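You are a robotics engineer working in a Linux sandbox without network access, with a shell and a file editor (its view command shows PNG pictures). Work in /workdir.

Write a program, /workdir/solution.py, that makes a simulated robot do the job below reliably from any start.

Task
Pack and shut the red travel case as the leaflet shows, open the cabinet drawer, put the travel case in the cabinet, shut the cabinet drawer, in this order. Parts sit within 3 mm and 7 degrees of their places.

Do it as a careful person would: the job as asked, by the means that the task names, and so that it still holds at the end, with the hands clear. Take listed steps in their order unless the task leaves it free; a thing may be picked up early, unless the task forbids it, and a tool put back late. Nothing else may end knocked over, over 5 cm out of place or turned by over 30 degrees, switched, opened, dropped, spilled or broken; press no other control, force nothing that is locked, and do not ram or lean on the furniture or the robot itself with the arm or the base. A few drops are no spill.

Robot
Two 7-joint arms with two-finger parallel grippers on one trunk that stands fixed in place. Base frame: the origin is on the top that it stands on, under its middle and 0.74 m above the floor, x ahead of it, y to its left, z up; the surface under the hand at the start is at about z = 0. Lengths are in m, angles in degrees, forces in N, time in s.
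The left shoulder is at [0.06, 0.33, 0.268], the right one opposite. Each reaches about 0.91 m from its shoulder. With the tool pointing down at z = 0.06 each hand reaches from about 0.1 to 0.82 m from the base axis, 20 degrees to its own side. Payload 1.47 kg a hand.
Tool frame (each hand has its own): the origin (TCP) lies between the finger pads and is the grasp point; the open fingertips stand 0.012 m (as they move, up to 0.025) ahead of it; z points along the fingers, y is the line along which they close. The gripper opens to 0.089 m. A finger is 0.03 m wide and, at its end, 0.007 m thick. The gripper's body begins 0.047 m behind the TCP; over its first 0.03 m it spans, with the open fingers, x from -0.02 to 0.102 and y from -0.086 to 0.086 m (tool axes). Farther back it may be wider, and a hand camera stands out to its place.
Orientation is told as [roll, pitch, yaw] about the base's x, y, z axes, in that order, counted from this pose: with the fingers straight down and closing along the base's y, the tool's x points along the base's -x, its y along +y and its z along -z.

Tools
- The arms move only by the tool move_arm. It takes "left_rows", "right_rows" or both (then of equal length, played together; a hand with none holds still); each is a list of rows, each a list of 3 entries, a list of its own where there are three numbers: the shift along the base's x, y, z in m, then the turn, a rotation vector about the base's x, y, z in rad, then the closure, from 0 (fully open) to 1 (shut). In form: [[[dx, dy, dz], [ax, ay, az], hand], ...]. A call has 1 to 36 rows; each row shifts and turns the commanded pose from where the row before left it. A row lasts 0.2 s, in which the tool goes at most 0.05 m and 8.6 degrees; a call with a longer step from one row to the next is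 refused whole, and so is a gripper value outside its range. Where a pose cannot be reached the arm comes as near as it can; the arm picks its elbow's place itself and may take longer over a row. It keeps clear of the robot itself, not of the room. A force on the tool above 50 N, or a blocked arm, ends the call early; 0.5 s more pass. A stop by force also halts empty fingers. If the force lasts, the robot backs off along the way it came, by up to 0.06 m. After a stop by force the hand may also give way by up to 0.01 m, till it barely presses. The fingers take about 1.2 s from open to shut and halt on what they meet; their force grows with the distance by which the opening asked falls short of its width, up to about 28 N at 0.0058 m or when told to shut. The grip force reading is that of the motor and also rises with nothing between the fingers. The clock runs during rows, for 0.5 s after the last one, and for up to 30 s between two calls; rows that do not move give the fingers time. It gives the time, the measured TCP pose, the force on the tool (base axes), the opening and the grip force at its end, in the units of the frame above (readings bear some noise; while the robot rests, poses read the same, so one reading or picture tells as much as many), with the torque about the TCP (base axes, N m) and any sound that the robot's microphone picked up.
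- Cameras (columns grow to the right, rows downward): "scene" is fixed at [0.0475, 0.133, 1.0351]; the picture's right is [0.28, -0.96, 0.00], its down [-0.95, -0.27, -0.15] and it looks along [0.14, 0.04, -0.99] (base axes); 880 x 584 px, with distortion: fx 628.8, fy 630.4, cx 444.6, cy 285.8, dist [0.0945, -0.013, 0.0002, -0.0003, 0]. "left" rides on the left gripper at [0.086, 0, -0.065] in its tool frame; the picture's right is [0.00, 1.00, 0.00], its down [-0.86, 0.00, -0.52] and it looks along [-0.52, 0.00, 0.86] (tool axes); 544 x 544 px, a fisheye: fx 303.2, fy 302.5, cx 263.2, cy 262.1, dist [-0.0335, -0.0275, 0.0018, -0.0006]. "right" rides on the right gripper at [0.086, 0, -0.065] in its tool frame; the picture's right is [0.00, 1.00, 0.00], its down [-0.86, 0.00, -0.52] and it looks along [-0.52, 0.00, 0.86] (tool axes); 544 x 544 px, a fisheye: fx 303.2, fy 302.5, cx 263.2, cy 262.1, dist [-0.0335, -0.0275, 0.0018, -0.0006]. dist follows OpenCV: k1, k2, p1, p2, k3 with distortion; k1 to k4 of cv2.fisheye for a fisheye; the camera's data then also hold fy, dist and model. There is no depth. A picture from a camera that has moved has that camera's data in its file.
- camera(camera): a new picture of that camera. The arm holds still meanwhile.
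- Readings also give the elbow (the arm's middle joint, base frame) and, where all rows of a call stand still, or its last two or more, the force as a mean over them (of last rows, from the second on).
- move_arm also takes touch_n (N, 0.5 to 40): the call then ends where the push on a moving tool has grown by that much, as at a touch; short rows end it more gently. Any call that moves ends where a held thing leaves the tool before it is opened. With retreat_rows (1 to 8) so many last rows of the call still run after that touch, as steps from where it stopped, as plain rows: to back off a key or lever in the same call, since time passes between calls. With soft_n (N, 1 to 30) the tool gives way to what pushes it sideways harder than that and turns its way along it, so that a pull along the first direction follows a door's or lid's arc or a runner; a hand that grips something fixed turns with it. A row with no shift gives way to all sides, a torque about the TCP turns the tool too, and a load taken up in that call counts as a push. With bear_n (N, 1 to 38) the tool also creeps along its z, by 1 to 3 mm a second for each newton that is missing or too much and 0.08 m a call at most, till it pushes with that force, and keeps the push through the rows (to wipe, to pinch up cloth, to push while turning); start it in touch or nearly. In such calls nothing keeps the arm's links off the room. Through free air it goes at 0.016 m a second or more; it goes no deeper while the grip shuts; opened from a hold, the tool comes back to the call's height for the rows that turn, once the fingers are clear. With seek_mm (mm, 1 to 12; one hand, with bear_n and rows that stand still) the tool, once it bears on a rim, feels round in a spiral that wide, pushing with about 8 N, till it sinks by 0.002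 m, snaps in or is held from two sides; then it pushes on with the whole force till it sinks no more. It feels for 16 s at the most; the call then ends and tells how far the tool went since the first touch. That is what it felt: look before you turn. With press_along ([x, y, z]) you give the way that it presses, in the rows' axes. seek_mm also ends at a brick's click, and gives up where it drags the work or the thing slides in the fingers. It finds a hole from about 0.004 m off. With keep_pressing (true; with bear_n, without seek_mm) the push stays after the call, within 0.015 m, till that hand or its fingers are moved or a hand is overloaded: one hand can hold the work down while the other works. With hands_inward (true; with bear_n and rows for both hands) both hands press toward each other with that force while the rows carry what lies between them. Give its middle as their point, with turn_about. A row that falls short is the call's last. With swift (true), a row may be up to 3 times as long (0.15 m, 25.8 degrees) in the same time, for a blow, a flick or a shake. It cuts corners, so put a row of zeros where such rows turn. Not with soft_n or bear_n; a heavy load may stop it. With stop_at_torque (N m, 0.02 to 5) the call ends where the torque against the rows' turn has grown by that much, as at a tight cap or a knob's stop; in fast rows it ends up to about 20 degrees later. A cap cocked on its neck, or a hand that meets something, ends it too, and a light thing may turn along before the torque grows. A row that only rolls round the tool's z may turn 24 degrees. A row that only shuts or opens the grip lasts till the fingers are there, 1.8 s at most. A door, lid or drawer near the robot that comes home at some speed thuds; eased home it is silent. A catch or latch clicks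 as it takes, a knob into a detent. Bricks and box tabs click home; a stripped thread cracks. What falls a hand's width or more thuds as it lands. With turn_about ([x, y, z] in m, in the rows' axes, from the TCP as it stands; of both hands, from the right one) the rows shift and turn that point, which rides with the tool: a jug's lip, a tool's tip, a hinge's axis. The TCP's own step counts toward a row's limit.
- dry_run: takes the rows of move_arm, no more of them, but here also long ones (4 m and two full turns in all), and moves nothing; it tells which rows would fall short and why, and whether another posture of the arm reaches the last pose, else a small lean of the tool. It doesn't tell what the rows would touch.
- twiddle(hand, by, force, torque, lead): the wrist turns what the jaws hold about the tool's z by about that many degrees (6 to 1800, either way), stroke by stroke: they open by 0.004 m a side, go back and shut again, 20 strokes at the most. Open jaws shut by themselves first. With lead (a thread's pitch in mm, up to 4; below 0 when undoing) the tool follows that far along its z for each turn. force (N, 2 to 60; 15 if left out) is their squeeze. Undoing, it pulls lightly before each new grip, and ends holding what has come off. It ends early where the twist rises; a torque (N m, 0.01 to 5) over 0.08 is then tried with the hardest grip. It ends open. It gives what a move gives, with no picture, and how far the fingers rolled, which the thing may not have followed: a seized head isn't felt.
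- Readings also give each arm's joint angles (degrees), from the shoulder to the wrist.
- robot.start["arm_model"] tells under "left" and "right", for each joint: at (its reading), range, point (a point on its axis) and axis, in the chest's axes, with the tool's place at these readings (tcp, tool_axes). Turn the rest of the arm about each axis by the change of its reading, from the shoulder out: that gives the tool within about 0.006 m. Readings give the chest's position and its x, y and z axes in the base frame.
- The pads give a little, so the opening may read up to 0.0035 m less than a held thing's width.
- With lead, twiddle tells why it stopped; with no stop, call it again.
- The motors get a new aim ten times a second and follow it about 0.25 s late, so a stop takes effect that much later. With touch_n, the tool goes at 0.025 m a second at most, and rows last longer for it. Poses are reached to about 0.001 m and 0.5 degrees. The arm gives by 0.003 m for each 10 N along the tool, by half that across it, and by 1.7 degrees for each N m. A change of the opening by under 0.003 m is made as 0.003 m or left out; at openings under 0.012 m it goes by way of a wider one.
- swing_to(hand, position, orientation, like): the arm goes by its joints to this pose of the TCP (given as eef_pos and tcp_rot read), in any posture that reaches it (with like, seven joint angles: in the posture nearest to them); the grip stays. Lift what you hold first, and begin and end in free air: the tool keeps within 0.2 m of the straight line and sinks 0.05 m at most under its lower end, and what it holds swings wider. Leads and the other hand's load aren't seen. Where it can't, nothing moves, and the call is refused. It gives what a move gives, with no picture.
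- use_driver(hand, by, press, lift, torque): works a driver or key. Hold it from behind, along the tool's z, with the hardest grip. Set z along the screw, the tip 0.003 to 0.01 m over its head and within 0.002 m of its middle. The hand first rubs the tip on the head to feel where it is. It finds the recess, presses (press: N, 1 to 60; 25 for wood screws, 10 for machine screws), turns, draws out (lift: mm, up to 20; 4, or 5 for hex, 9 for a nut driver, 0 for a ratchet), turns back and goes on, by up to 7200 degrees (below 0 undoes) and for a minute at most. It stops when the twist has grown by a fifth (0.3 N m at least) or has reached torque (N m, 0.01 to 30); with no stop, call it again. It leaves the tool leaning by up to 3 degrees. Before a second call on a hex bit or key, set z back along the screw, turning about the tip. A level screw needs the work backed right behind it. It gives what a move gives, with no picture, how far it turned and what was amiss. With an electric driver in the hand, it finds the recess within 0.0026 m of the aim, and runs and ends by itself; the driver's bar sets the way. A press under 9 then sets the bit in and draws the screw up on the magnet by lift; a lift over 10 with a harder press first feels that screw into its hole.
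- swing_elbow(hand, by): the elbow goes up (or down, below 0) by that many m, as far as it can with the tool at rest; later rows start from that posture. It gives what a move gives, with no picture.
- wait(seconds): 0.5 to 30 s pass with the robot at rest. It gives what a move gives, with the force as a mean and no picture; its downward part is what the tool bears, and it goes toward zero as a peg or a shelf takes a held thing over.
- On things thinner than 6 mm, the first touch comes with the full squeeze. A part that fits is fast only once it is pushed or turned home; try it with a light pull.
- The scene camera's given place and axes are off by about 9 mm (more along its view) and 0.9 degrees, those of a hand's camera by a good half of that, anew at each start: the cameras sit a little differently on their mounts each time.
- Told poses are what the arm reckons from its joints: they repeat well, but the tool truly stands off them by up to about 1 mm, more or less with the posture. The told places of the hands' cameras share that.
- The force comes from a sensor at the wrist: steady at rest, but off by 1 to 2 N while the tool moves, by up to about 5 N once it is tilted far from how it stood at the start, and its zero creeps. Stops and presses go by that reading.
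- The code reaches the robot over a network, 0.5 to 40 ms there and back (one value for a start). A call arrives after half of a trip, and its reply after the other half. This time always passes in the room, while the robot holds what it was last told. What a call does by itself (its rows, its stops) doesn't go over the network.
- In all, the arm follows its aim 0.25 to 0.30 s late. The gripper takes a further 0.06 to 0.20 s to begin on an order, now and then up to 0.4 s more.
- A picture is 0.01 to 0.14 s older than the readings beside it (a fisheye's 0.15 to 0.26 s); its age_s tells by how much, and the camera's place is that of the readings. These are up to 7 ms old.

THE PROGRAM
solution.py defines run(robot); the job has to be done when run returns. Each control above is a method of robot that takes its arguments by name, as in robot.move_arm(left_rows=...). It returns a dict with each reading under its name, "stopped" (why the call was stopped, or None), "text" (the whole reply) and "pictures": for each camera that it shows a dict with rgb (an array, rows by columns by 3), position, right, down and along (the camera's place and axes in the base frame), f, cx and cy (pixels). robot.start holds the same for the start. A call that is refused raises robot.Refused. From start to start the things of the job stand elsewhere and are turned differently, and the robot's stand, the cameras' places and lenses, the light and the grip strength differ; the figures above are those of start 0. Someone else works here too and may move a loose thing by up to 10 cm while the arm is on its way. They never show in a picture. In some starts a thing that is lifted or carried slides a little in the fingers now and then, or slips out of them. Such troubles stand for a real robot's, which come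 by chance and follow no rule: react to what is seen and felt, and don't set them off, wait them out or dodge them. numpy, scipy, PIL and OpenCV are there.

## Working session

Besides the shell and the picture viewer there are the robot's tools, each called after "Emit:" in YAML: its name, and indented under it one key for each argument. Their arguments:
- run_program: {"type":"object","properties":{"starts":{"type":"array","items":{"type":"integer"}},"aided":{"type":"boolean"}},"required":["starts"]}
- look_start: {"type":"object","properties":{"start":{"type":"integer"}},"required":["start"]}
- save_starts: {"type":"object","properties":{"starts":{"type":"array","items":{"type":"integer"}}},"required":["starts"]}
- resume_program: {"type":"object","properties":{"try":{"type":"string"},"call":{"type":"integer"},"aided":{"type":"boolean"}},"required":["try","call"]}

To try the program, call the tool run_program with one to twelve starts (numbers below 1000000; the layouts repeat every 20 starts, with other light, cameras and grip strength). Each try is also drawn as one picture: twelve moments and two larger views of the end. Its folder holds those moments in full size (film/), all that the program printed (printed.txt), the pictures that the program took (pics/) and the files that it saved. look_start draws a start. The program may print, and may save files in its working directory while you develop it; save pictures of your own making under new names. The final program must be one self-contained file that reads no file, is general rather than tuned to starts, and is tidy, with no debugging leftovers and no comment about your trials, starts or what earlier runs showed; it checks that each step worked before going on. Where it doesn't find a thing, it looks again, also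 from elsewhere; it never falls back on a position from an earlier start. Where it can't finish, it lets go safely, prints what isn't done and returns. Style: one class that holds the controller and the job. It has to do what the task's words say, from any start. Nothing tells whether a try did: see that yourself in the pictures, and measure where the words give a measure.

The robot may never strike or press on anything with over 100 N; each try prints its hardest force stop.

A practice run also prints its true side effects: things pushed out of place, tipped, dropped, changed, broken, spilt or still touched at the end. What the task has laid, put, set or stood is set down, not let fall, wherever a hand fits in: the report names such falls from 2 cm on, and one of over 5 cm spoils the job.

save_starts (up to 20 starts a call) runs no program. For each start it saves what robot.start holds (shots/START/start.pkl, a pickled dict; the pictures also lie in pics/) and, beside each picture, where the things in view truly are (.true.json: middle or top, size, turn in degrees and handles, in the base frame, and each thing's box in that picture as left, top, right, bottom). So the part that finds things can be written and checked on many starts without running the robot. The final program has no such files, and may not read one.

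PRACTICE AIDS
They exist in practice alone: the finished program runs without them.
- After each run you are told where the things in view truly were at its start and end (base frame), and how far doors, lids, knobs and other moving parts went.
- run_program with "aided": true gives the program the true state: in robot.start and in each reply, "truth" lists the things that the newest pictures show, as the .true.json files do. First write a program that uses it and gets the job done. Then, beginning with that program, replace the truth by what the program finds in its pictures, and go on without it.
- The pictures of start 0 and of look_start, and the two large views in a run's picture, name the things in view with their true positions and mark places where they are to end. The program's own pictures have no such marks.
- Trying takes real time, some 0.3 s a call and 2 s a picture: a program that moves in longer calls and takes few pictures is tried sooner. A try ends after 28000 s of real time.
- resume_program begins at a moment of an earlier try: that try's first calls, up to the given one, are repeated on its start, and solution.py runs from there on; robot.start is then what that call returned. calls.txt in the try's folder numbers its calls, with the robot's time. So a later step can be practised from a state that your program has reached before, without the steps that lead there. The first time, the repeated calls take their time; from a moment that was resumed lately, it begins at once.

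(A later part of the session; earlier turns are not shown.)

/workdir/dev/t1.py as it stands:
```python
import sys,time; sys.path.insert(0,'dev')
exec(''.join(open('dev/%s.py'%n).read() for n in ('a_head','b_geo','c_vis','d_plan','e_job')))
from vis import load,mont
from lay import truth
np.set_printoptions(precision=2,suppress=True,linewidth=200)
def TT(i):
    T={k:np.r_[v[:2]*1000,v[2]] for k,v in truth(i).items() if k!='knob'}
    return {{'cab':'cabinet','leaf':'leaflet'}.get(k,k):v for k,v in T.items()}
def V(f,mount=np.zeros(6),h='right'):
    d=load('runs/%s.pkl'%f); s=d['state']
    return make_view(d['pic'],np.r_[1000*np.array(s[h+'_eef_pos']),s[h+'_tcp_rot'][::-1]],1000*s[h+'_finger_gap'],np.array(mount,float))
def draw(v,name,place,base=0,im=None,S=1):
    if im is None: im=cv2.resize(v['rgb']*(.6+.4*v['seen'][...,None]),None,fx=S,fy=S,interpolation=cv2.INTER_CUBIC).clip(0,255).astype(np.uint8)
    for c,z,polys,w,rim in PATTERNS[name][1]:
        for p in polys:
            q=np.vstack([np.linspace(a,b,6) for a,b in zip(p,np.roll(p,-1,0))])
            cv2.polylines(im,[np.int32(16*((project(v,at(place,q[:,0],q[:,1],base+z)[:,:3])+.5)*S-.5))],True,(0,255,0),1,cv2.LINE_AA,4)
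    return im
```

Emit:
run_program:
  starts: [116,117,118,119,120,121]
  aided: true

```text
start 116: the program ran to its end; ended at 1253 s after 834 calls; force stops 0; side effects: none; picture: runs/087_start116/film.png
truly, at the start (base frame, m): travel case middle [0.315, -0.022, 0.007], turned -14.0 degrees; knurled cuticle pusher middle [0.183, -0.248, 0.02], turned -58.0 degrees; brass ear pick middle [0.264, -0.197, 0.02], turned -58.0 degrees; pocket nail file middle [0.21, -0.231, 0.02], turned -58.0 degrees; fingernail clipper middle [0.155, -0.264, 0.021], turned -58.0 degrees; slant tweezers middle [0.291, -0.18, 0.021], turned -58.0 degrees; toenail clipper middle [0.237, -0.214, 0.022], turned -58.0 degrees; cabinet drawer middle [0.319, 0.276, 0.034], slid to 0.0 (shut 0.0, open 0.135); manicure leaflet middle [0.583, -0.108, 0.133], turned -88.0 degrees; tool rest middle [0.223, -0.222, 0.009], turned -58.0 degrees; toenail clipper elastic middle [0.29, -0.032, 0.008], slid to -0.0 (shut 0.0, open 0.004); one drawer cabinet middle [0.346, 0.285, 0.046], turned -71.0 degrees; slant tweezers elastic middle [0.294, -0.016, 0.007], slid to -0.0 (shut 0.0, open 0.004); fingernail clipper elastic middle [0.298, -0.001, 0.007], slid to -0.0 (shut 0.0, open 0.004); knurled cuticle pusher elastic middle [0.311, 0.055, 0.009], slid to -0.0 (shut 0.0, open 0.004); pocket nail file elastic middle [0.304, 0.023, 0.009], slid to -0.0 (shut 0.0, open 0.004)
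truly, at the end (base frame, m): cabinet drawer middle [0.355, 0.292, 0.034], slid to 0.0 (shut 0.0, open 0.135); one drawer cabinet middle [0.382, 0.301, 0.046], turned -72.0 degrees
truly, parts that move: cabinet drawer slides from 0 (shut) to 135 (open) mm: 0 at the start, 0 to 126.7 on the way, 0 at the end; toenail clipper elastic slides from 0 (shut) to 4 (open) mm: -0 at the start, -0 to 0.5 on the way, 0.4 at the end; slant tweezers elastic slides from 0 (shut) to 4 (open) mm: -0 at the start, -0 to 0.5 on the way, 0.4 at the end; fingernail clipper elastic slides from 0 (shut) to 4 (open) mm: -0 at the start, -0 to 0.4 on the way, 0.3 at the end; knurled cuticle pusher elastic slides from 0 (shut) to 4 (open) mm: -0 at the start, -0 to 0.3 on the way, 0.3 at the end; pocket nail file elastic slides from 0 (shut) to 4 (open) mm: -0 at the start, -0 to 0.3 on the way, 0.3 at the end; brass ear pick elastic slides from 0 (shut) to 4 (open) mm: -0 at the start, -0 to 0.3 on the way, 0.3 at the end; travel case lid turns from 0 (shut) to 180 (open) degrees: 180 at the start, -0 to 181 on the way, -0 at the end
belief locate 2 rest [ -4.4 -35.7   7.3]
belief inspect 3 rest [-30.6  52.9  -5. ]
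pack the nail file: the nail file is not in the hand as it should be
belief lie_of 7 case [-22.2 -26.5   1. ]
belief sight_shut_case 1 shut case [27.5 82.1  1.2]
put the case in the drawer: the grip missed
Done.

start 117: the program ran to its end; ended at 1548 s after 1049 calls; force stops 0; side effects: none; picture: runs/087_start117/film.png
truly, at the start (base frame, m): travel case middle [0.221, -0.103, 0.007], turned -1.0 degrees; knurled cuticle pusher middle [0.262, -0.216, 0.02], turned -124.0 degrees; brass ear pick middle [0.341, -0.27, 0.02], turned -124.0 degrees; pocket nail file middle [0.288, -0.234, 0.02], turned -124.0 degrees; fingernail clipper middle [0.236, -0.197, 0.021], turned -124.0 degrees; slant tweezers middle [0.368, -0.288, 0.021], turned -124.0 degrees; toenail clipper middle [0.315, -0.252, 0.022], turned -124.0 degrees; cabinet drawer middle [0.425, 0.082, 0.034], slid to 0.0 (shut 0.0, open 0.135); one drawer cabinet middle [0.454, 0.082, 0.046], turned -90.0 degrees; travel case lid middle [0.223, -0.045, 0.004], turned to 180.0 degrees (shut 0.0, open 180.0); tool rest middle [0.302, -0.243, 0.009], turned -124.0 degrees; knurled cuticle pusher elastic middle [0.201, -0.028, 0.009], slid to -0.0 (shut 0.0, open 0.004); brass ear pick elastic middle [0.201, -0.045, 0.009], slid to -0.0 (shut 0.0, open 0.004); pocket nail file elastic middle [0.2, -0.061, 0.009], slid to -0.0 (shut 0.0, open 0.004); fingernail clipper elastic middle [0.2, -0.085, 0.007], slid to -0.0 (shut 0.0, open 0.004); slant tweezers elastic middle [0.199, -0.101, 0.007], slid to -0.0 (shut 0.0, open 0.004)
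truly, at the end (base frame, m): cabinet drawer middle [0.425, 0.082, 0.034], slid to -0.0 (shut 0.0, open 0.135)
truly, parts that move: cabinet drawer slides from 0 (shut) to 135 (open) mm: 0 at the start, 0 to 135 on the way, -0 at the end; travel case lid turns from 0 (shut) to 180 (open) degrees: 180 at the start, -0 to 181 on the way, -0 at the end; knurled cuticle pusher elastic slides from 0 (shut) to 4 (open) mm: -0 at the start, -0 to 0.3 on the way, 0.3 at the end; brass ear pick elastic slides from 0 (shut) to 4 (open) mm: -0 at the start, -0 to 0.3 on the way, 0.3 at the end; pocket nail file elastic slides from 0 (shut) to 4 (open) mm: -0 at the start, -0 to 0.3 on the way, 0.3 at the end; fingernail clipper elastic slides from 0 (shut) to 4 (open) mm: -0 at the start, -0 to 0.4 on the way, 0.3 at the end; slant tweezers elastic slides from 0 (shut) to 4 (open) mm: -0 at the start, -0 to 0.5 on the way, 0.4 at the end; toenail clipper elastic slides from 0 (shut) to 4 (open) mm: -0 at the start, -0 to 0.4 on the way, 0.3 at the end
belief locate 3 rest [-71.2  54.6   8.7]
make room to work: the fingers met something on the way down
belief lie_of 9 case [82.7 42.4  2.1]
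pack the nail file: the left arm finds no way there
belief view_over_lining 6 case [-48.   55.2   2.3]
pack the tweezers: the tweezers is not in its lane
belief read_drawer 4 cabinet [-53.1 -28.1   2.8]
Done.

start 118: the program ran to its end; ended at 1467 s after 983 calls; force stops 0; side effects: none; picture: runs/087_start118/film.png
truly, at the start (base frame, m): travel case middle [0.162, -0.029, 0.007], turned 146.0 degrees; knurled cuticle pusher middle [0.118, -0.198, 0.02], turned -88.0 degrees; brass ear pick middle [0.214, -0.195, 0.02], turned -88.0 degrees; pocket nail file middle [0.15, -0.197, 0.02], turned -88.0 degrees; fingernail clipper middle [0.086, -0.199, 0.021], turned -88.0 degrees; slant tweezers middle [0.246, -0.194, 0.021], turned -88.0 degrees; toenail clipper middle [0.182, -0.196, 0.022], turned -88.0 degrees; cabinet drawer middle [0.329, 0.202, 0.034], slid to 0.0 (shut 0.0, open 0.135); manicure leaflet middle [0.534, -0.217, 0.133], turned -97.0 degrees; one drawer cabinet middle [0.358, 0.199, 0.046], turned -97.0 degrees; tool rest middle [0.166, -0.196, 0.009], turned -88.0 degrees; fingernail clipper elastic middle [0.171, -0.055, 0.007], slid to -0.0 (shut 0.0, open 0.004); slant tweezers elastic middle [0.18, -0.042, 0.007], slid to -0.0 (shut 0.0, open 0.004); pocket nail file elastic middle [0.157, -0.076, 0.009], slid to -0.0 (shut 0.0, open 0.004); toenail clipper elastic middle [0.189, -0.028, 0.008], slid to -0.0 (shut 0.0, open 0.004); brass ear pick elastic middle [0.148, -0.089, 0.009], slid to -0.0 (shut 0.0, open 0.004)
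truly, at the end (base frame, m): travel case middle [0.33, 0.204, 0.03], turned -94.0 degrees; cabinet drawer middle [0.333, 0.204, 0.034], slid to 0.0 (shut 0.0, open 0.135)
truly, parts that move: cabinet drawer slides from 0 (shut) to 135 (open) mm: 0 at the start, 0 to 135 on the way, 0 at the end; fingernail clipper elastic slides from 0 (shut) to 4 (open) mm: -0 at the start, -0 to 0.4 on the way, 0.3 at the end; slant tweezers elastic slides from 0 (shut) to 4 (open) mm: -0 at the start, -0 to 0.5 on the way, 0.4 at the end; pocket nail file elastic slides from 0 (shut) to 4 (open) mm: -0 at the start, -0 to 0.3 on the way, 0.3 at the end; toenail clipper elastic slides from 0 (shut) to 4 (open) mm: -0 at the start, -0 to 0.4 on the way, 0.3 at the end; brass ear pick elastic slides from 0 (shut) to 4 (open) mm: -0 at the start, -0 to 0.3 on the way, 0.3 at the end; knurled cuticle pusher elastic slides from 0 (shut) to 4 (open) mm: -0 at the start, -0 to 0.3 on the way, 0.3 at the end; travel case lid turns from 0 (shut) to 180 (open) degrees: 180 at the start, -0 to 181 on the way, -0 at the end
belief locate 6 case [23.1 84.7  6.2]
make room to work: the grip missed
belief view_over_lining 2 case [ 8.7 91.8  6.5]
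pack the ear pick: the ear pick is not in its lane
belief lie_of 10 case [-50.3  40.    9. ]
pack the toenail clipper: the left arm finds no way there
belief sight_case 2 shut case [-19.4 -73.7  -1.9]
Done.

start 119: the program ran to its end; ended at 1284 s after 879 calls; force stops 0; side effects: none; picture: runs/087_start119/film.png
truly, at the start (base frame, m): travel case middle [0.27, -0.119, 0.007], turned -21.0 degrees; knurled cuticle pusher middle [0.213, -0.263, 0.02], turned -86.0 degrees; brass ear pick middle [0.309, -0.256, 0.02], turned -86.0 degrees; pocket nail file middle [0.245, -0.261, 0.02], turned -86.0 degrees; fingernail clipper middle [0.181, -0.266, 0.021], turned -86.0 degrees; slant tweezers middle [0.341, -0.254, 0.021], turned -86.0 degrees; toenail clipper middle [0.277, -0.259, 0.022], turned -86.0 degrees; cabinet drawer middle [0.436, 0.198, 0.034], slid to 0.0 (shut 0.0, open 0.135); one drawer cabinet middle [0.465, 0.197, 0.046], turned -93.0 degrees; manicure leaflet middle [0.54, -0.189, 0.133], turned -78.0 degrees; knurled cuticle pusher elastic middle [0.276, -0.042, 0.009], slid to -0.0 (shut 0.0, open 0.004); brass ear pick elastic middle [0.27, -0.057, 0.009], slid to -0.0 (shut 0.0, open 0.004); travel case lid middle [0.29, -0.065, 0.004], turned to 180.0 degrees (shut 0.0, open 180.0); pocket nail file elastic middle [0.264, -0.072, 0.009], slid to -0.0 (shut 0.0, open 0.004); fingernail clipper elastic middle [0.255, -0.095, 0.007], slid to -0.0 (shut 0.0, open 0.004); tool rest middle [0.261, -0.26, 0.009], turned -86.0 degrees
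truly, at the end (base frame, m): cabinet drawer middle [0.436, 0.199, 0.034], slid to -0.0 (shut 0.0, open 0.135)
truly, parts that move: cabinet drawer slides from 0 (shut) to 135 (open) mm: 0 at the start, 0 to 135 on the way, -0 at the end; knurled cuticle pusher elastic slides from 0 (shut) to 4 (open) mm: -0 at the start, -0 to 0.3 on the way, 0.3 at the end; brass ear pick elastic slides from 0 (shut) to 4 (open) mm: -0 at the start, -0 to 0.3 on the way, 0.3 at the end; travel case lid turns from 0 (shut) to 180 (open) degrees: 180 at the start, -0 to 181 on the way, -0 at the end; pocket nail file elastic slides from 0 (shut) to 4 (open) mm: -0 at the start, -0 to 0.4 on the way, 0.3 at the end; fingernail clipper elastic slides from 0 (shut) to 4 (open) mm: -0 at the start, -0 to 0.4 on the way, 0.3 at the end; toenail clipper elastic slides from 0 (shut) to 4 (open) mm: -0 at the start, -0 to 0.6 on the way, 0.5 at the end; slant tweezers elastic slides from 0 (shut) to 4 (open) mm: -0 at the start, -0 to 0.5 on the way, 0.4 at the end
belief locate 5 rest [-17.5  98.    5.2]
make room to work: the grip missed
belief lie_of 4 case [-24.4 -87.3  -1.3]
pack the ear pick: the right arm finds no way there
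belief inspect 6 rest [-90.9   0.6  -8.3]
pack the tweezers: a surface is not where it seems
belief sight_case 2 shut case [-62.3 -52.1   5.5]
Done.

start 120: the program ran to its end; ended at 1211 s after 972 calls; force stops 0; side effects: none; picture: runs/087_start120/film.png
truly, at the start (base frame, m): travel case middle [0.162, 0.135, 0.007], turned 154.0 degrees; knurled cuticle pusher middle [0.143, -0.052, 0.02], turned -118.0 degrees; brass ear pick middle [0.228, -0.097, 0.02], turned -118.0 degrees; pocket nail file middle [0.172, -0.067, 0.02], turned -118.0 degrees; fingernail clipper middle [0.115, -0.037, 0.021], turned -118.0 degrees; slant tweezers middle [0.256, -0.112, 0.021], turned -118.0 degrees; toenail clipper middle [0.2, -0.082, 0.022], turned -118.0 degrees; cabinet drawer middle [0.366, 0.438, 0.034], slid to 0.0 (shut 0.0, open 0.135); manicure leaflet middle [0.57, 0.03, 0.133], turned -88.0 degrees; one drawer cabinet middle [0.394, 0.429, 0.046], turned -108.0 degrees; tool rest middle [0.186, -0.074, 0.009], turned -118.0 degrees; toenail clipper elastic middle [0.188, 0.139, 0.008], slid to -0.0 (shut 0.0, open 0.004); slant tweezers elastic middle [0.181, 0.124, 0.007], slid to -0.0 (shut 0.0, open 0.004); fingernail clipper elastic middle [0.174, 0.11, 0.007], slid to -0.0 (shut 0.0, open 0.004); pocket nail file elastic middle [0.163, 0.088, 0.009], slid to -0.0 (shut 0.0, open 0.004); brass ear pick elastic middle [0.156, 0.073, 0.009], slid to -0.0 (shut 0.0, open 0.004)
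truly, at the end (base frame, m): travel case middle [0.302, 0.07, 0.007], turned -124.0 degrees; knurled cuticle pusher middle [0.376, 0.046, 0.009], turned -124.0 degrees; brass ear pick middle [0.361, 0.056, 0.009], turned -124.0 degrees; pocket nail file middle [0.35, 0.065, 0.009], turned -124.0 degrees; fingernail clipper middle [0.327, 0.079, 0.008], turned -125.0 degrees; slant tweezers middle [0.3, 0.087, 0.015], turned -122.0 degrees; toenail clipper middle [0.3, 0.098, 0.009], turned -124.0 degrees; cabinet drawer middle [0.366, 0.438, 0.034], slid to 0.0 (shut 0.0, open 0.135); one drawer cabinet middle [0.394, 0.429, 0.046], turned -108.0 degrees; toenail clipper elastic middle [0.301, 0.097, 0.008], slid to 0.0004 (shut 0.0, open 0.004); slant tweezers elastic middle [0.315, 0.088, 0.007], slid to -0.0 (shut 0.0, open 0.004); fingernail clipper elastic middle [0.328, 0.079, 0.008], slid to 0.0004 (shut 0.0, open 0.004); tool rest middle [0.227, -0.113, 0.009], turned -118.0 degrees; pocket nail file elastic middle [0.348, 0.065, 0.009], slid to 0.0003 (shut 0.0, open 0.004); brass ear pick elastic middle [0.362, 0.056, 0.009], slid to 0.0003 (shut 0.0, open 0.004); knurled cuticle pusher elastic middle [0.375, 0.047, 0.009], slid to 0.0003 (shut 0.0, open 0.004)
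truly, parts that move: cabinet drawer slides from 0 (shut) to 135 (open) mm: 0 at the start, 0 to 0 on the way, 0 at the end; toenail clipper elastic slides from 0 (shut) to 4 (open) mm: -0 at the start, -0 to 0.5 on the way, 0.4 at the end; slant tweezers elastic slides from 0 (shut) to 4 (open) mm: -0 at the start, -0 to -0 on the way, -0 at the end; fingernail clipper elastic slides from 0 (shut) to 4 (open) mm: -0 at the start, -0 to 0.5 on the way, 0.4 at the end; pocket nail file elastic slides from 0 (shut) to 4 (open) mm: -0 at the start, -0 to 0.3 on the way, 0.3 at the end; brass ear pick elastic slides from 0 (shut) to 4 (open) mm: -0 at the start, -0 to 0.3 on the way, 0.3 at the end; knurled cuticle pusher elastic slides from 0 (shut) to 4 (open) mm: -0 at the start, -0 to 0.3 on the way, 0.3 at the end; travel case lid turns from 0 (shut) to 180 (open) degrees: 180 at the start, 179.8 to 181 on the way, 180 at the end
belief locate 6 case [ 34.4 -22.4  -6.6]
make room to work: the grip missed
belief lie_of 3 case [-46.6 -86.9  -0.5]
pack the ear pick: the right arm finds no way there
belief view_over_lining 6 case [31.9  8.  -1.1]
pack the tweezers: the tweezers is not in its lane
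pack the tweezers: the grip missed the tweezers
pack the tweezers: the tweezers is not to be seen
pack the tweezers: the grip missed the tweezers
pack the tweezers: the right arm stopped: stopped in row 5 (right hand): the held thing left the tool; the commanded pose is now the measured one
pack the tweezers: the grip missed the tweezers
Not done: pack the tweezers, check the packing, shut the case, clear the drawer's way, open the drawer, put the case in the drawer, shut the drawer, tidy up

start 121: the program ran to its end; ended at 1393 s after 935 calls; force stops 0; side effects: none; picture: runs/087_start121/film.png
truly, at the start (base frame, m): travel case middle [0.329, -0.061, 0.007], turned -35.0 degrees; knurled cuticle pusher middle [0.241, -0.252, 0.02], turned -59.0 degrees; brass ear pick middle [0.323, -0.203, 0.02], turned -59.0 degrees; pocket nail file middle [0.268, -0.235, 0.02], turned -59.0 degrees; fingernail clipper middle [0.213, -0.268, 0.021], turned -59.0 degrees; slant tweezers middle [0.351, -0.186, 0.021], turned -59.0 degrees; toenail clipper middle [0.296, -0.219, 0.022], turned -59.0 degrees; cabinet drawer middle [0.328, 0.252, 0.034], slid to 0.0 (shut 0.0, open 0.135); one drawer cabinet middle [0.356, 0.257, 0.046], turned -81.0 degrees; manicure leaflet middle [0.589, -0.24, 0.133], turned -81.0 degrees; knurled cuticle pusher elastic middle [0.353, 0.013, 0.009], slid to -0.0 (shut 0.0, open 0.004); brass ear pick elastic middle [0.343, -0.001, 0.009], slid to -0.0 (shut 0.0, open 0.004); travel case lid middle [0.361, -0.013, 0.004], turned to 180.0 degrees (shut 0.0, open 180.0); tool rest middle [0.282, -0.227, 0.009], turned -59.0 degrees; pocket nail file elastic middle [0.334, -0.014, 0.009], slid to -0.0 (shut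 0.0, open 0.004); fingernail clipper elastic middle [0.32, -0.034, 0.007], slid to -0.0 (shut 0.0, open 0.004)
truly, at the end (base frame, m): cabinet drawer middle [0.35, 0.259, 0.034], slid to 0.0 (shut 0.0, open 0.135)
truly, parts that move: cabinet drawer slides from 0 (shut) to 135 (open) mm: 0 at the start, 0 to 132.9 on the way, 0 at the end; knurled cuticle pusher elastic slides from 0 (shut) to 4 (open) mm: -0 at the start, -0 to 0.3 on the way, 0.3 at the end; brass ear pick elastic slides from 0 (shut) to 4 (open) mm: -0 at the start, -0 to 0.3 on the way, 0.3 at the end; travel case lid turns from 0 (shut) to 180 (open) degrees: 180 at the start, -0 to 181 on the way, -0 at the end; pocket nail file elastic slides from 0 (shut) to 4 (open) mm: -0 at the start, -0 to 0.3 on the way, 0.3 at the end; fingernail clipper elastic slides from 0 (shut) to 4 (open) mm: -0 at the start, -0 to 0.5 on the way, 0.3 at the end; slant tweezers elastic slides from 0 (shut) to 4 (open) mm: -0 at the start, -0 to 0.5 on the way, 0.4 at the end; toenail clipper elastic slides from 0 (shut) to 4 (open) mm: -0 at the start, -0 to 0.5 on the way, 0.4 at the end
belief locate 6 case [ 22.8 -78.5  -5.1]
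make room to work: the grip missed
belief lie_of 2 case [-52.9 -30.8   5.9]
belief view_over_lining 5 case [-79.5 -51.9  -8.1]
pack the toenail clipper: the toenail clipper is not in its lane
belief read_drawer 4 cabinet [ 37.1 -15.6   0.9]
open the drawer: the fingers met something on the way down
The shut case has fallen; the tools in it cannot be checked again.
Done.
```

```bash
cd /workdir && awk '/== 12 /,/== 16 /' runs/087_start121/log.txt | grep -v "^    match\|^    fit\|DRY\|dry run" | cut -c1-170 | head -70; echo ------; awk '/== 10 /,0' runs/087_start120/log.txt | grep -v "^    match\|^    fit\|DRY\|dry run\|swing" | cut -c1-150 | head -120
```

```text
== 12 shut the case call 650 t=926 real 543
  pic 88 right [291.9  24.  141.7 151.6  18.    0. ] j [ 65  -1  -1 134 -23  50 108] t=930
  sight_case  case
  make_room_for_lid  right
  pic 89 right [301.9  12.5  82.2 151.6  18.    0. ] j [ 63   5  -1 138 -28  40 112] t=940
    swing right [ 97 -32 -63 143 -15  53 -84] [  46  -14  -14  143   15   54 -108] 
    touch right False [336.  -97.2  35.4 -48.6  54.1  -0.3] off [ 0.1 -0.1 -0. ] F [0.4 0.  1.3] gap 13.0  
    closed right [336.  -97.2  35.4 -48.6  54.1  -0.3] gap 2.5 grip 24.8 F [0.4 0.2 1.4] j [  38   25  -24  132   58   74 -161]
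    touch right False [283.5 -38.4  56.1 -48.4 -48.1   0.3] off [0.1 0.1 0.4] F [ 0.4 -1.8 -1.5] gap 2.5  
    touch right False [ 326.8  -36.    61.8 -138.2    0.     0.4] off [-0.5  1.  -0.2] F [ 0.  -1.2  0.5] gap 79.9  
    touch right False [ 311.6  -19.3   55.5 -138.1   -0.1    0.4] off [-0.3  0.5  0.5] F [ 0.3 -1.4  0.2] gap 49.3 ['heard: click'] 
    MOVED caset [3 0 0] 1; pushk [-59  67   9] 7; pickb [-35  42   9] 1; filep [-15  20   9] 0; twees [3 0 0] 1
  pic 90 right [ 300.   -45.9  141.7 -138.3   17.9    0. ] j [ 60 -22 -11 160 -16  24  20] t=997
  sight_case  shut case
    closed right [ 299.6  -46.4  141.5 -138.2   18.1    0. ] gap 0.0 grip 21.8 F [ 0.3 -1.  -0.1] j [ 60 -22 -11 160 -16  24  21]
    touch right False [ 334.1   11.2   55.  -137.     0.     0. ] off [ 0.7 -0.3 -0.9] F [ 0.3 -1.4  0. ] gap 0.0  
    touch right True [ 334.    11.2   51.1 -137.     0.     0. ] off [ 0.6 -0.3  4.2] F [ 0.1 -1.3  0.8] gap 0.0  stopped in row 6 (right hand): the force on the tool cha
  press_lid  True
== 13 clear the drawer's way call 698 t=1008 real 592
  pic 91 left [280.2 306.5 245.4  82.3  18.2   0.5] j [   2  -50  -10  154    9   80 -104] t=1022
    touch left False [233.4 234.5  54.7   9.  -24.6  20.3] off [-0.7  0.9  0.5] F [ 0.4 -1.6 -0.1] gap 44.6  
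    closed left [233.8 232.6  54.2   8.9 -24.6  20. ] gap 22.7 grip 28.1 F [ 0.1 -4.1 -0.4] j [ 33 -30  29 178 -23  41 -89]
  stroke  left
    MOVED drawc [19  5  0] 0; cabio [20  5  0] 0
  pic 92 left [354.2 255.6 245.    8.7  17.9   0.1] j [  38  -20  -25  131   -1   84 -155] t=1060
    touch right False [ 253.9  241.4   56.1 -170.6    9.9    0. ] off [-0.9 -1.2  0.3] F [ 0.4 -1.3  0.6] gap 44.6  
    closed right [ 254.1  242.2   56.4 -170.5    9.9   -0.2] gap 21.6 grip 27.7 F [0.6 1.8 0.5] j [ 62  35  12  98 -23  44  80]
  stroke  right
    MOVED drawc [3 2 0] 0; cabio [3 1 0] 0
  pic 93 right [ 240.5  219.1  245.5 -150.7   18.2    0.2] j [ 59  11  18 104 -21  54  58] t=1098
== 14 open the drawer call 767 t=1098 real 657
  pic 94 left [302.7 313.8 244.9  82.2  18.1  -0.3] j [ 19 -49 -24 151   0  76 -94] t=1112
belief read_drawer 4 cabinet [ 37.1 -15.6   0.9]
    touch left True [292.7 212.2 103.   10.1 -10.   20.1] off [ -3.9 -10.6  47.9] F [-12.4   7.3  23.7] gap 51.8  stopped in row 2 (left hand): the force on the tool chan
open the drawer: the fingers met something on the way down
    FAILED left [291.6 200.6 124.8  10.2 -10.   19.5] to [288.2 195.7 179.6  10.1 -10.   20.1] j [  44  -24   -1  158  -23   58 -109] []
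    touch left False [263.  159.6 165.5  10.3  -6.9  13.7] off [-0.4 -0.4  0.7] F [ 0.6  0.1 -0.5] gap 45.4  
    touch left False [269.4 125.2 204.9  10.2  -4.9   9.9] off [-0.1 -0.3  0.1] F [ 0.1  0.1 -0.5] gap 45.4  
    touch left False [310.2  96.9 245.   10.3  -4.9   9.9] off [ 0.  -0.4  0.2] F [ 0.3  0.  -0.5] gap 45.4  
== 14 open the drawer call 784 t=1131 real 670
  pic 95 left [383.1 263.5 246.1  30.2  17.9   0.2] j [  37  -18  -29  129    2   80 -140] t=1135
    touch left False [259.5 236.9  53.9   8.8 -10.1  35. ] off [-0.4 -0.8  0.2] F [ 1.6 -0.6 -0.1] gap 45.4  
    closed left [259.5 236.5  53.8   8.7  -9.9  34.9] gap 22.3 grip 28.1 F [ 2.4 -2.9 -3.9] j [ 43  -6   4 160 -30  57 -96]
    touch left False [144.9 219.2  54.1   8.5 -10.   34.9] off [-0.1 -0.7  0.4] F [ 4.8 -2.   0.2] gap 22.3  
    touch left False [138.9 218.4  54.2   8.4 -10.   34.8] off [-0.2 -0.5  0.5] F [ 4.9 -2.1 -0.1] gap 22.3  
  stroke  left
    MOVED drawc [-121  -18    0] 0
  pic 96 left [286.8 270.  245.6  28.7  18.3   0.2] j [  47  -44  -33  144   -8   86 -125] t=1162
    touch right False [182.4 162.3  89.6  98.8   0.2  -0.1] off [0.4 0.1 0.6] F [ 0.1 -1.1  0.6] gap 29.9  
    closed right [182.8 162.4  89.6  98.8   0.2  -0.1] gap 11.5 grip 28.2 F [ 1.3 -1.1  0.5] j [ 35  24  43 117 -22  46 173]
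    touch right False [178.  161.6  89.3  98.8   0.2  -0.2] off [1.9 0.3 0.3] F [ 3.  -0.5  0.5] gap 11.5  
    touch right False [172.5 161.   89.1  98.8   0.2  -0.2] off [2.3 0.7 0.1] F [ 3.2 -2.   0.2] gap 11.5  
  stroke  right
    swing right [ 32  14  47 114 -12  56 167] [ 75   9   2 114   0  55 158] 
    MOVED drawc [-10  -2   0] 0
  pic 97 right [ 210.9  179.2  245.  -101.    18.     0. ] j [ 64   0   8 121   3  41  -8] t=1201
== 15 put the case in the drawer call 828 t=1201 real 711
  pic 98 right [ 212.3  181.3  245.1 -101.    18.     0. ] j [ 64   0   8 120   2  42  -8] t=1204
  pic 99 right [ 307.1  -46.9  121.9 -121.3   18.    -0.1] j [ 55 -17  -7 160   3  18 -14] t=1210
The shut case has fallen; the tools in it cannot be checked again.
    closed right [ 307.1  -46.9  121.9 -121.3   18.    -0.1] gap 0.0 grip 21.1 F [ 0.5 -1.6  0.3] j [ 55 -17  -7 160   3  18 -14]
    touch right True [ 338.7    5.5   51.1 -137.1    0.1    0.2] off [-0.2 -0.1  3.7] F [ 0.1 -1.   0.9] gap 0.0  stopped in row 28 (right hand): the force on the tool ch
  pic 100 right [ 293.2  -36.3  121.5 -137.2   18.    -0.1] j [ 49 -17   2 161  -5  18  14] t=1224
  sight_shut_case  0
    touch right False [ 339.6    6.    29.5 -137.2   -0.1   -0.1] off [ 0.  -0.3 -0.5] F [ 0.5 -1.4  0.4] gap 75.2  
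    closed right [ 339.6    5.9   29.5 -137.2   -0.1   -0.1] gap 56.2 grip 27.7 F [ 0.3 -1.3  0.7] j [ 49  15   0 135   0  29   7]
    touch right True [215.  239.3  52.6 -80.9  -0.1  -0.1] off [ 0.2 -0.1  1.1] F [ 0.  -1.1  0.4] gap 56.2  stopped in row 19 (right hand): the force on the tool change
    MOVED caset [-123  233   23] 56; pushk [-147  224   23] 56; pickb [-142  240   23] 56; filep [-139  254   23] 57; clipf [-138  254   23] 56; twees [-142  240   23] 57
  pic 101 right [224.6 178.7 145.6 -81.1  17.9  -0.1] j [ 50   9  20 125  10  29 -37] t=1250
  sight_shut_case  23.5
------
== 10 pack the tweezers call 432 t=612 real 367
  pic 57 right [ 284.3 -168.2   89.5 -118.     0.2   -0.1] j [ 74 -31 -44 164 -31  43  -3] t=620
   TRUE tweezers [ 297. -151.   21.] -118.0 tilt 0
   unlike 0.000
    touch right False [ 284.4 -171.2   46.3 -118.     0.    -0.1] off [-0.5  0.9 -0.9] F [-0.2 -0.4  0.4] gap 22.0  
    touch right True [ 284.2 -171.4   43.2 -117.9    0.1   -0.1] off [-0.7  0.7  5. ] F [-0.7 -0.4  0.9] gap 22.0  stopped in row 6 (right hand): the 
    closed right [ 287.8 -167.3   42.9 -117.9    0.1    0. ] gap 7.6 grip 27.9 F [-0.3 -0.2  1.1] j [ 79 -18 -50 166 -29  28  -5]
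    MOVED twees [-45 191  20] -8
  pic 58 right [ 241.2   24.8   63.9 -126.    -0.2    0.1] j [ 98   4 -35 143   5  33   5] t=633
belief view_over_lining 6 case [31.9  8.  -1.1]
  tip_in_hand tweezers [60.6 -1.6 25.2]
    touch right True [ 286.4   53.8   39.6 -127.1   -5.9   -0.2] off [-0.5  1.   4.2] F [-0.4  0.1  0.4] gap 7.6  stopped in row 3 (right hand): the f
    touch right True [ 297.1   66.5   39.3 -127.    -4.1    0.2] off [1.2 1.8 4.6] F [-0.5 -0.4  1.3] gap 7.6  stopped in row 12 (right hand): the for
    MOVED twees [ 56  39 -28] 0
  pic 59 right [ 263.7   59.5   70.9 -147.    18.2    0.1] j [111   6 -47 147 -21  13  51] t=649
pack the tweezers: the tweezers is not in its lane
== 10 pack the tweezers call 460 t=651 real 387
  pic 60 right [ 285.  -168.9   90.2 -118.1   -0.2    0.2] j [ 73 -30 -42 164 -30  43  -3] t=659
  pic 61 right [ 257.3 -163.8  151.7  -58.3   17.8    0.4] j [ 81 -63 -56 162 -34  63 -61] t=664
  pic 62 right [ 287.4 -169.1   90.6 -118.1    0.     0.1] j [ 31 -24   4 165   2  38 -28] t=670
   TRUE tweezers [308.  79.  13.] -126.0 tilt 3
  pic 63 right [295.9   2.   81.7 -98.2  18.    0. ] j [ 52  -2   2 153  31  15 -56] t=674
    closed right [295.9   2.   81.7 -98.2  18.    0. ] gap 0.0 grip 22.7 F [-0.2 -0.4  0.3] j [ 52  -2   2 153  31  15 -56]
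  pic 64 right [278.   -6.6 101.8 -98.2  18.    0. ] j [ 52  -9   3 156  26  18 -50] t=678
  pic 65 right [353.7  25.4 102.  -98.2  18.    0. ] j [ 48   2   0 141  26  22 -55] t=682
  pic 66 right [288.3  75.4 101.5 -98.2  18.    0. ] j [ 54   3   5 142  20  18 -39] t=684
    stray 100 [ 301.3   77.1 -119.2   12.     0. ] 0.07
  pic 67 right [ 287.9 -250.8  101.5  -78.    17.8   -0.1] j [ 24 -37 -22 171   6  45 -99] t=690
  pic 68 right [ 358.  -208.3  101.5  -78.    17.8   -0.1] j [  37  -17  -24  157   17   38 -101] t=693
  pic 69 right [ 305.6 -161.   101.9  -58.1   18.     0. ] j [  43  -20  -20  160   16   42 -109] t=697
    stray 100 [335.3   5.7 -96.   14.1   0.1] 0.04
  pic 70 right [324.2 -12.8 101.5 -38.2  17.8   0.1] j [  56    3  -13  136   25   46 -117] t=702
  pic 71 right [400.2  20.6 102.1 -38.2  17.8   0.1] j [  52   16  -13  118   27   52 -120] t=705
  pic 72 right [334.2  69.5 101.4 -38.2  17.9   0. ] j [  57   14   -9  122   27   47 -112] t=708
    stray 100 [ 295.9   69.  -114.    12.     0. ] 0.09
  pic 73 right [ 279.4 -125.1  102.   -58.3   17.7   -0.1] j [  49  -21  -17  161   18   39 -102] t=713
  pic 74 right [349.6 -82.1 101.7 -58.3  17.7  -0.1] j [  52   -4  -19  145   25   40 -108] t=716
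  pic 75 right [293.2 -29.4 102.  -38.3  17.8  -0.1] j [  58   -2  -13  143   24   44 -115] t=719
    stray 100 [ 351.1  128.2 -102.8   10.3    0.2] 0.11
  pic 76 right [ 211.5 -269.5  101.7  -18.3   18.1   -0.1] j [  32  -45  -26  172   -8   65 -140] t=725
  pic 77 right [ 281.4 -226.1  101.4  -18.2   17.9    0.1] j [  44  -23  -28  159    0   56 -142] t=728
  pic 78 right [ 211.7 -166.8  102.     1.9   17.7   -0.2] j [  55  -27  -18  163    2   57 -143] t=731
    stray 100 [ 311.6 -254.5  -40.3    0.     0. ] 0.00
  pic 79 right [405.3  96.2  51.9   2.   18.1   0. ] j [  57   38  -14   93   23   65 -149] t=738
  pic 80 right [446.9 140.3  51.5   2.   18.1   0. ] j [  53   50  -12   71   22   73 -146] t=741
  pic 81 right [387.5 154.5  52.1   1.9  17.9   0. ] j [  60   43  -12   83   23   68 -143] t=744
    stray 10 [ 312.9   78.7 -118.3   13.6    0.1] 0.02
   TRUE tweezers [308.  79.  13.] -126.0 tilt 3
  find tweezers [ 312.9   78.7 -118.3   13.6    0.1]
    touch right True [ 308.9   71.8   37.2 -118.6    0.1    0.2] off [-0.3 -0.   0.1] F [-0.3 -0.2  1.5] gap 22.0  stopped in row 18 (right hand): the
    closed right [ 309.3   73.1   40.3 -118.6    0.2    0.2] gap 0.0 grip 22.0 F [-1.1  0.1  7.1] j [ 98  24 -40 126  26  36 -21]
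pack the tweezers: the grip missed the tweezers
== 10 pack the tweezers call 566 t=768 real 467
    MOVED caset [ 7 -5  0] 4; pushk [9 0 0] 4; pickb [ 8 -1  0] 4; filep [ 7 -2  0] 5; clipf [ 6 -4  0] 4; twees [ 4 -1  0] 9; clipt [ 4 -5  0] 5
  pic 82 right [ 286.4 -169.3   90.1 -118.     0.1    0. ] j [ 26 -24  10 165   6  38 -31] t=780
  pic 83 right [ 259.  -164.2  151.9  -58.5   18.1   -0.1] j [ 44 -39 -18 164   7  55 -96] t=784
  pic 84 right [ 287.1 -168.1   90.4 -117.9    0.1    0. ] j [ 26 -24  10 165   6  38 -31] t=790
   TRUE tweezers [312.  78.  13.] -117.0 tilt 3
  pic 85 right [294.7   1.6  81.1 -98.2  18.3   0.3] j [ 46  -2   9 153  33  15 -57] t=794
    closed right [294.7   1.5  81.2 -98.2  18.3   0.3] gap 0.0 grip 22.6 F [0.2 0.2 0.2] j [ 46  -2   9 153  33  15 -57]
  pic 86 right [281.1 -24.5 101.9 -98.2  18.3   0.3] j [ 45 -12   8 158  31  19 -55] t=798
  pic 87 right [351.3  18.3 101.6 -98.1  18.3   0.3] j [ 42   1   6 143  26  21 -56] t=801
  pic 88 right [279.6  58.9 102.4 -97.8  18.   -0.1] j [ 47   0  12 146  21  18 -41] t=805
    stray 100 [ 300.2   56.7 -105.6   12.9    0. ] 0.06
  pic 89 right [ 288.6 -251.4  102.2  -77.6   17.7   -0.1] j [  20  -35  -17  171   10   45 -103] t=811
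  pic 90 right [ 358.  -207.8  102.   -78.3   18.1    0.1] j [  30  -16  -17  157   20   39 -104] t=814
  pic 91 right [ 306.3 -161.7  101.6  -58.3   17.9   -0.2] j [  37  -19  -13  159   19   43 -111] t=819
    stray 100 [350.1  15.8 -90.9  13.6   0.1] 0.06
  pic 92 right [335.5 -19.  102.  -38.1  17.7   0.1] j [  47    3   -6  135   24   46 -118] t=824
  pic 93 right [407.7  19.8 102.1 -38.1  17.7   0.1] j [  44   17   -6  117   24   52 -119] t=827
  pic 94 right [338.1  63.5 101.9 -38.1  17.7   0.1] j [  50   13   -2  123   25   47 -111] t=830
    stray 100 [ 305.1   69.8 -111.7   12.     0. ] 0.09
  pic 95 right [ 279.5 -126.7  101.4  -57.9   17.8    0.3] j [  43  -21  -10  162   21   40 -105] t=835
  pic 96 right [349.6 -83.6 102.  -57.9  17.8   0.3] j [  45   -4  -12  146   26   40 -109] t=838
  pic 97 right [292.7 -30.7 101.6 -37.8  17.7   0.3] j [  51   -3   -6  144   25   44 -116] t=841
    stray 100 [ 366.1  112.6 -207.5    5.7    0.2] 0.09
  pic 98 right [ 212.1 -270.1  101.9  -17.9   18.     0.2] j [  27  -44  -19  172   -4   65 -145] t=848
  pic 99 right [ 282.  -226.3  101.5  -17.9   18.     0.2] j [  36  -22  -20  159    3   56 -146] t=851
  pic 100 right [ 212.1 -167.   101.6    2.    17.7    0.1] j [  48  -26  -11  163    6   57 -147] t=854
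    stray 100 [ 310.9 -261.  -108.9    0.     0. ] 0.00
pack the tweezers: the tweezers is not to be seen
== 10 pack the tweezers call 655 t=859 real 528
  pic 101 right [ 287.1 -168.3   90.1 -118.2    0.3    0. ] j [ 16 -25  22 165  15  39 -37] t=866
  pic 102 right [ 259.8 -163.4  151.6  -58.2   18.1    0.1] j [  33  -37   -7  163   16   56 -103] t=870
  pic 103 right [ 286.9 -167.9   90.1 -118.2    0.2   -0.2] j [ 15 -25  23 165  15  39 -37] t=875
   TRUE tweezers [312.  78.  13.] -117.0 tilt 3
  pic 104 right [303.3  -0.9  81.8 -98.   18.2  -0.2] j [ 31  -2  23 152  35  16 -60] t=879
    closed right [303.3  -0.8  81.8 -98.   18.2  -0.2] gap 0.0 grip 22.8 F [ 0.4 -0.3  0.3] j [ 31  -2  23 152  35  16 -60]
  pic 105 right [282.2 -23.2 101.6 -98.   18.2  -0.2] j [ 32 -12  22 157  37  21 -60] t=883
  pic 106 right [351.9  19.8 101.1 -98.   18.2  -0.2] j [ 27   2  21 142  25  21 -56] t=886
  pic 107 right [279.4  58.2 101.7 -98.   18.2  -0.2] j [ 33   0  26 146  22  18 -42] t=889
    stray 100 [ 300.4   57.1 -103.2   12.9    0. ] 0.07
  pic 108 right [ 288.6 -251.3  101.4  -78.    18.2   -0.1] j [  10  -34   -5  170   20   47 -110] t=896
  pic 109 right [ 358.  -208.5  102.2  -78.    18.2   -0.1] j [  17  -15   -4  157   26   41 -109] t=899
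  pic 110 right [ 305.3 -161.9  101.5  -58.2   18.     0.1] j [  24  -19    0  159   25   44 -116] t=903
    stray 100 [349.7  10.5 -91.2  14.2   0.1] 0.07
  pic 111 right [335.3 -18.8 102.1 -38.2  17.8   0.2] j [  33    3    7  135   23   46 -118] t=908
  pic 112 right [408.3  21.1 101.9 -38.   17.9  -0.1] j [  32   17    6  117   19   51 -116] t=912
  pic 113 right [338.   64.3 102.  -38.   17.9  -0.1] j [  37   13   11  123   21   46 -108] t=915
    stray 100 [ 299.5   56.4 -103.2   12.9    0. ] 0.09
  pic 114 right [ 279.4 -125.6  101.7  -57.8   18.     0. ] j [  28  -20    5  161   29   43 -111] t=920
  pic 115 right [349.6 -82.5 101.3 -57.8  18.    0. ] j [  28   -4    4  145   28   41 -111] t=924
  pic 116 right [293.  -29.7 101.9 -37.9  17.9   0.1] j [  34   -2   10  143   26   44 -117] t=927
    stray 100 [ 354.5  128.5 -100.8   10.4    0.2] 0.13
  pic 117 right [ 211.5 -269.1  101.9  -18.    18.2   -0.3] j [  17  -41   -7  172    4   65 -152] t=933
  pic 118 right [ 281.1 -226.1  101.5  -17.9   18.     0. ] j [  22  -20   -6  158    9   57 -151] t=936
  pic 119 right [ 211.5 -166.4  101.9    2.    18.     0. ] j [  35  -26    2  162   13   58 -153] t=939
    stray 100 [ 320.3 -250.6  -96.2    0.     0. ] 0.00
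  pic 120 right [404.8 116.9  52.2  21.9  18.2  -0.2] j [  42   43    9   83    2   70 -152] t=946
  pic 121 right [449.2 141.8  51.9   2.1  17.8  -0.2] j [  42   50    5   71    8   71 -139] t=949
  pic 122 right [389.8 153.2  51.6   2.1  17.8  -0.2] j [  45   43    7   83    8   65 -135] t=952
    stray 10 [ 309.    82.8 -124.4   12.     0. ] 0.02
   TRUE tweezers [312.  78.  13.] -117.0 tilt 3
  find tweezers [ 309.    82.8 -124.4   12.     0. ]
    touch right True [ 305.1   76.3   38.7 -124.2    0.     0.2] off [ 0.5 -0.   1.6] F [0.2 0.5 0.3] gap 22.0  stopped in row 18 (right hand): the fo
    closed right [ 305.    76.6   40.5 -124.2   -0.1    0.2] gap 0.0 grip 22.1 F [-0.1 -0.6  5.4] j [ 77  19 -18 127  10  34  -4]
pack the tweezers: the grip missed the tweezers
== 10 pack the tweezers call 759 t=976 real 606
    MOVED twees [-3  3  0] -7
  pic 123 right [ 287.6 -169.2   89.9 -118.1    0.2    0.3] j [ 26 -24  10 165   6  38 -31] t=988
```

```bash
cd /workdir && python dev/sh.py 87_120 59 63 65 104 raw=1 C=2 S=0.9
```

```text
(no output)
```

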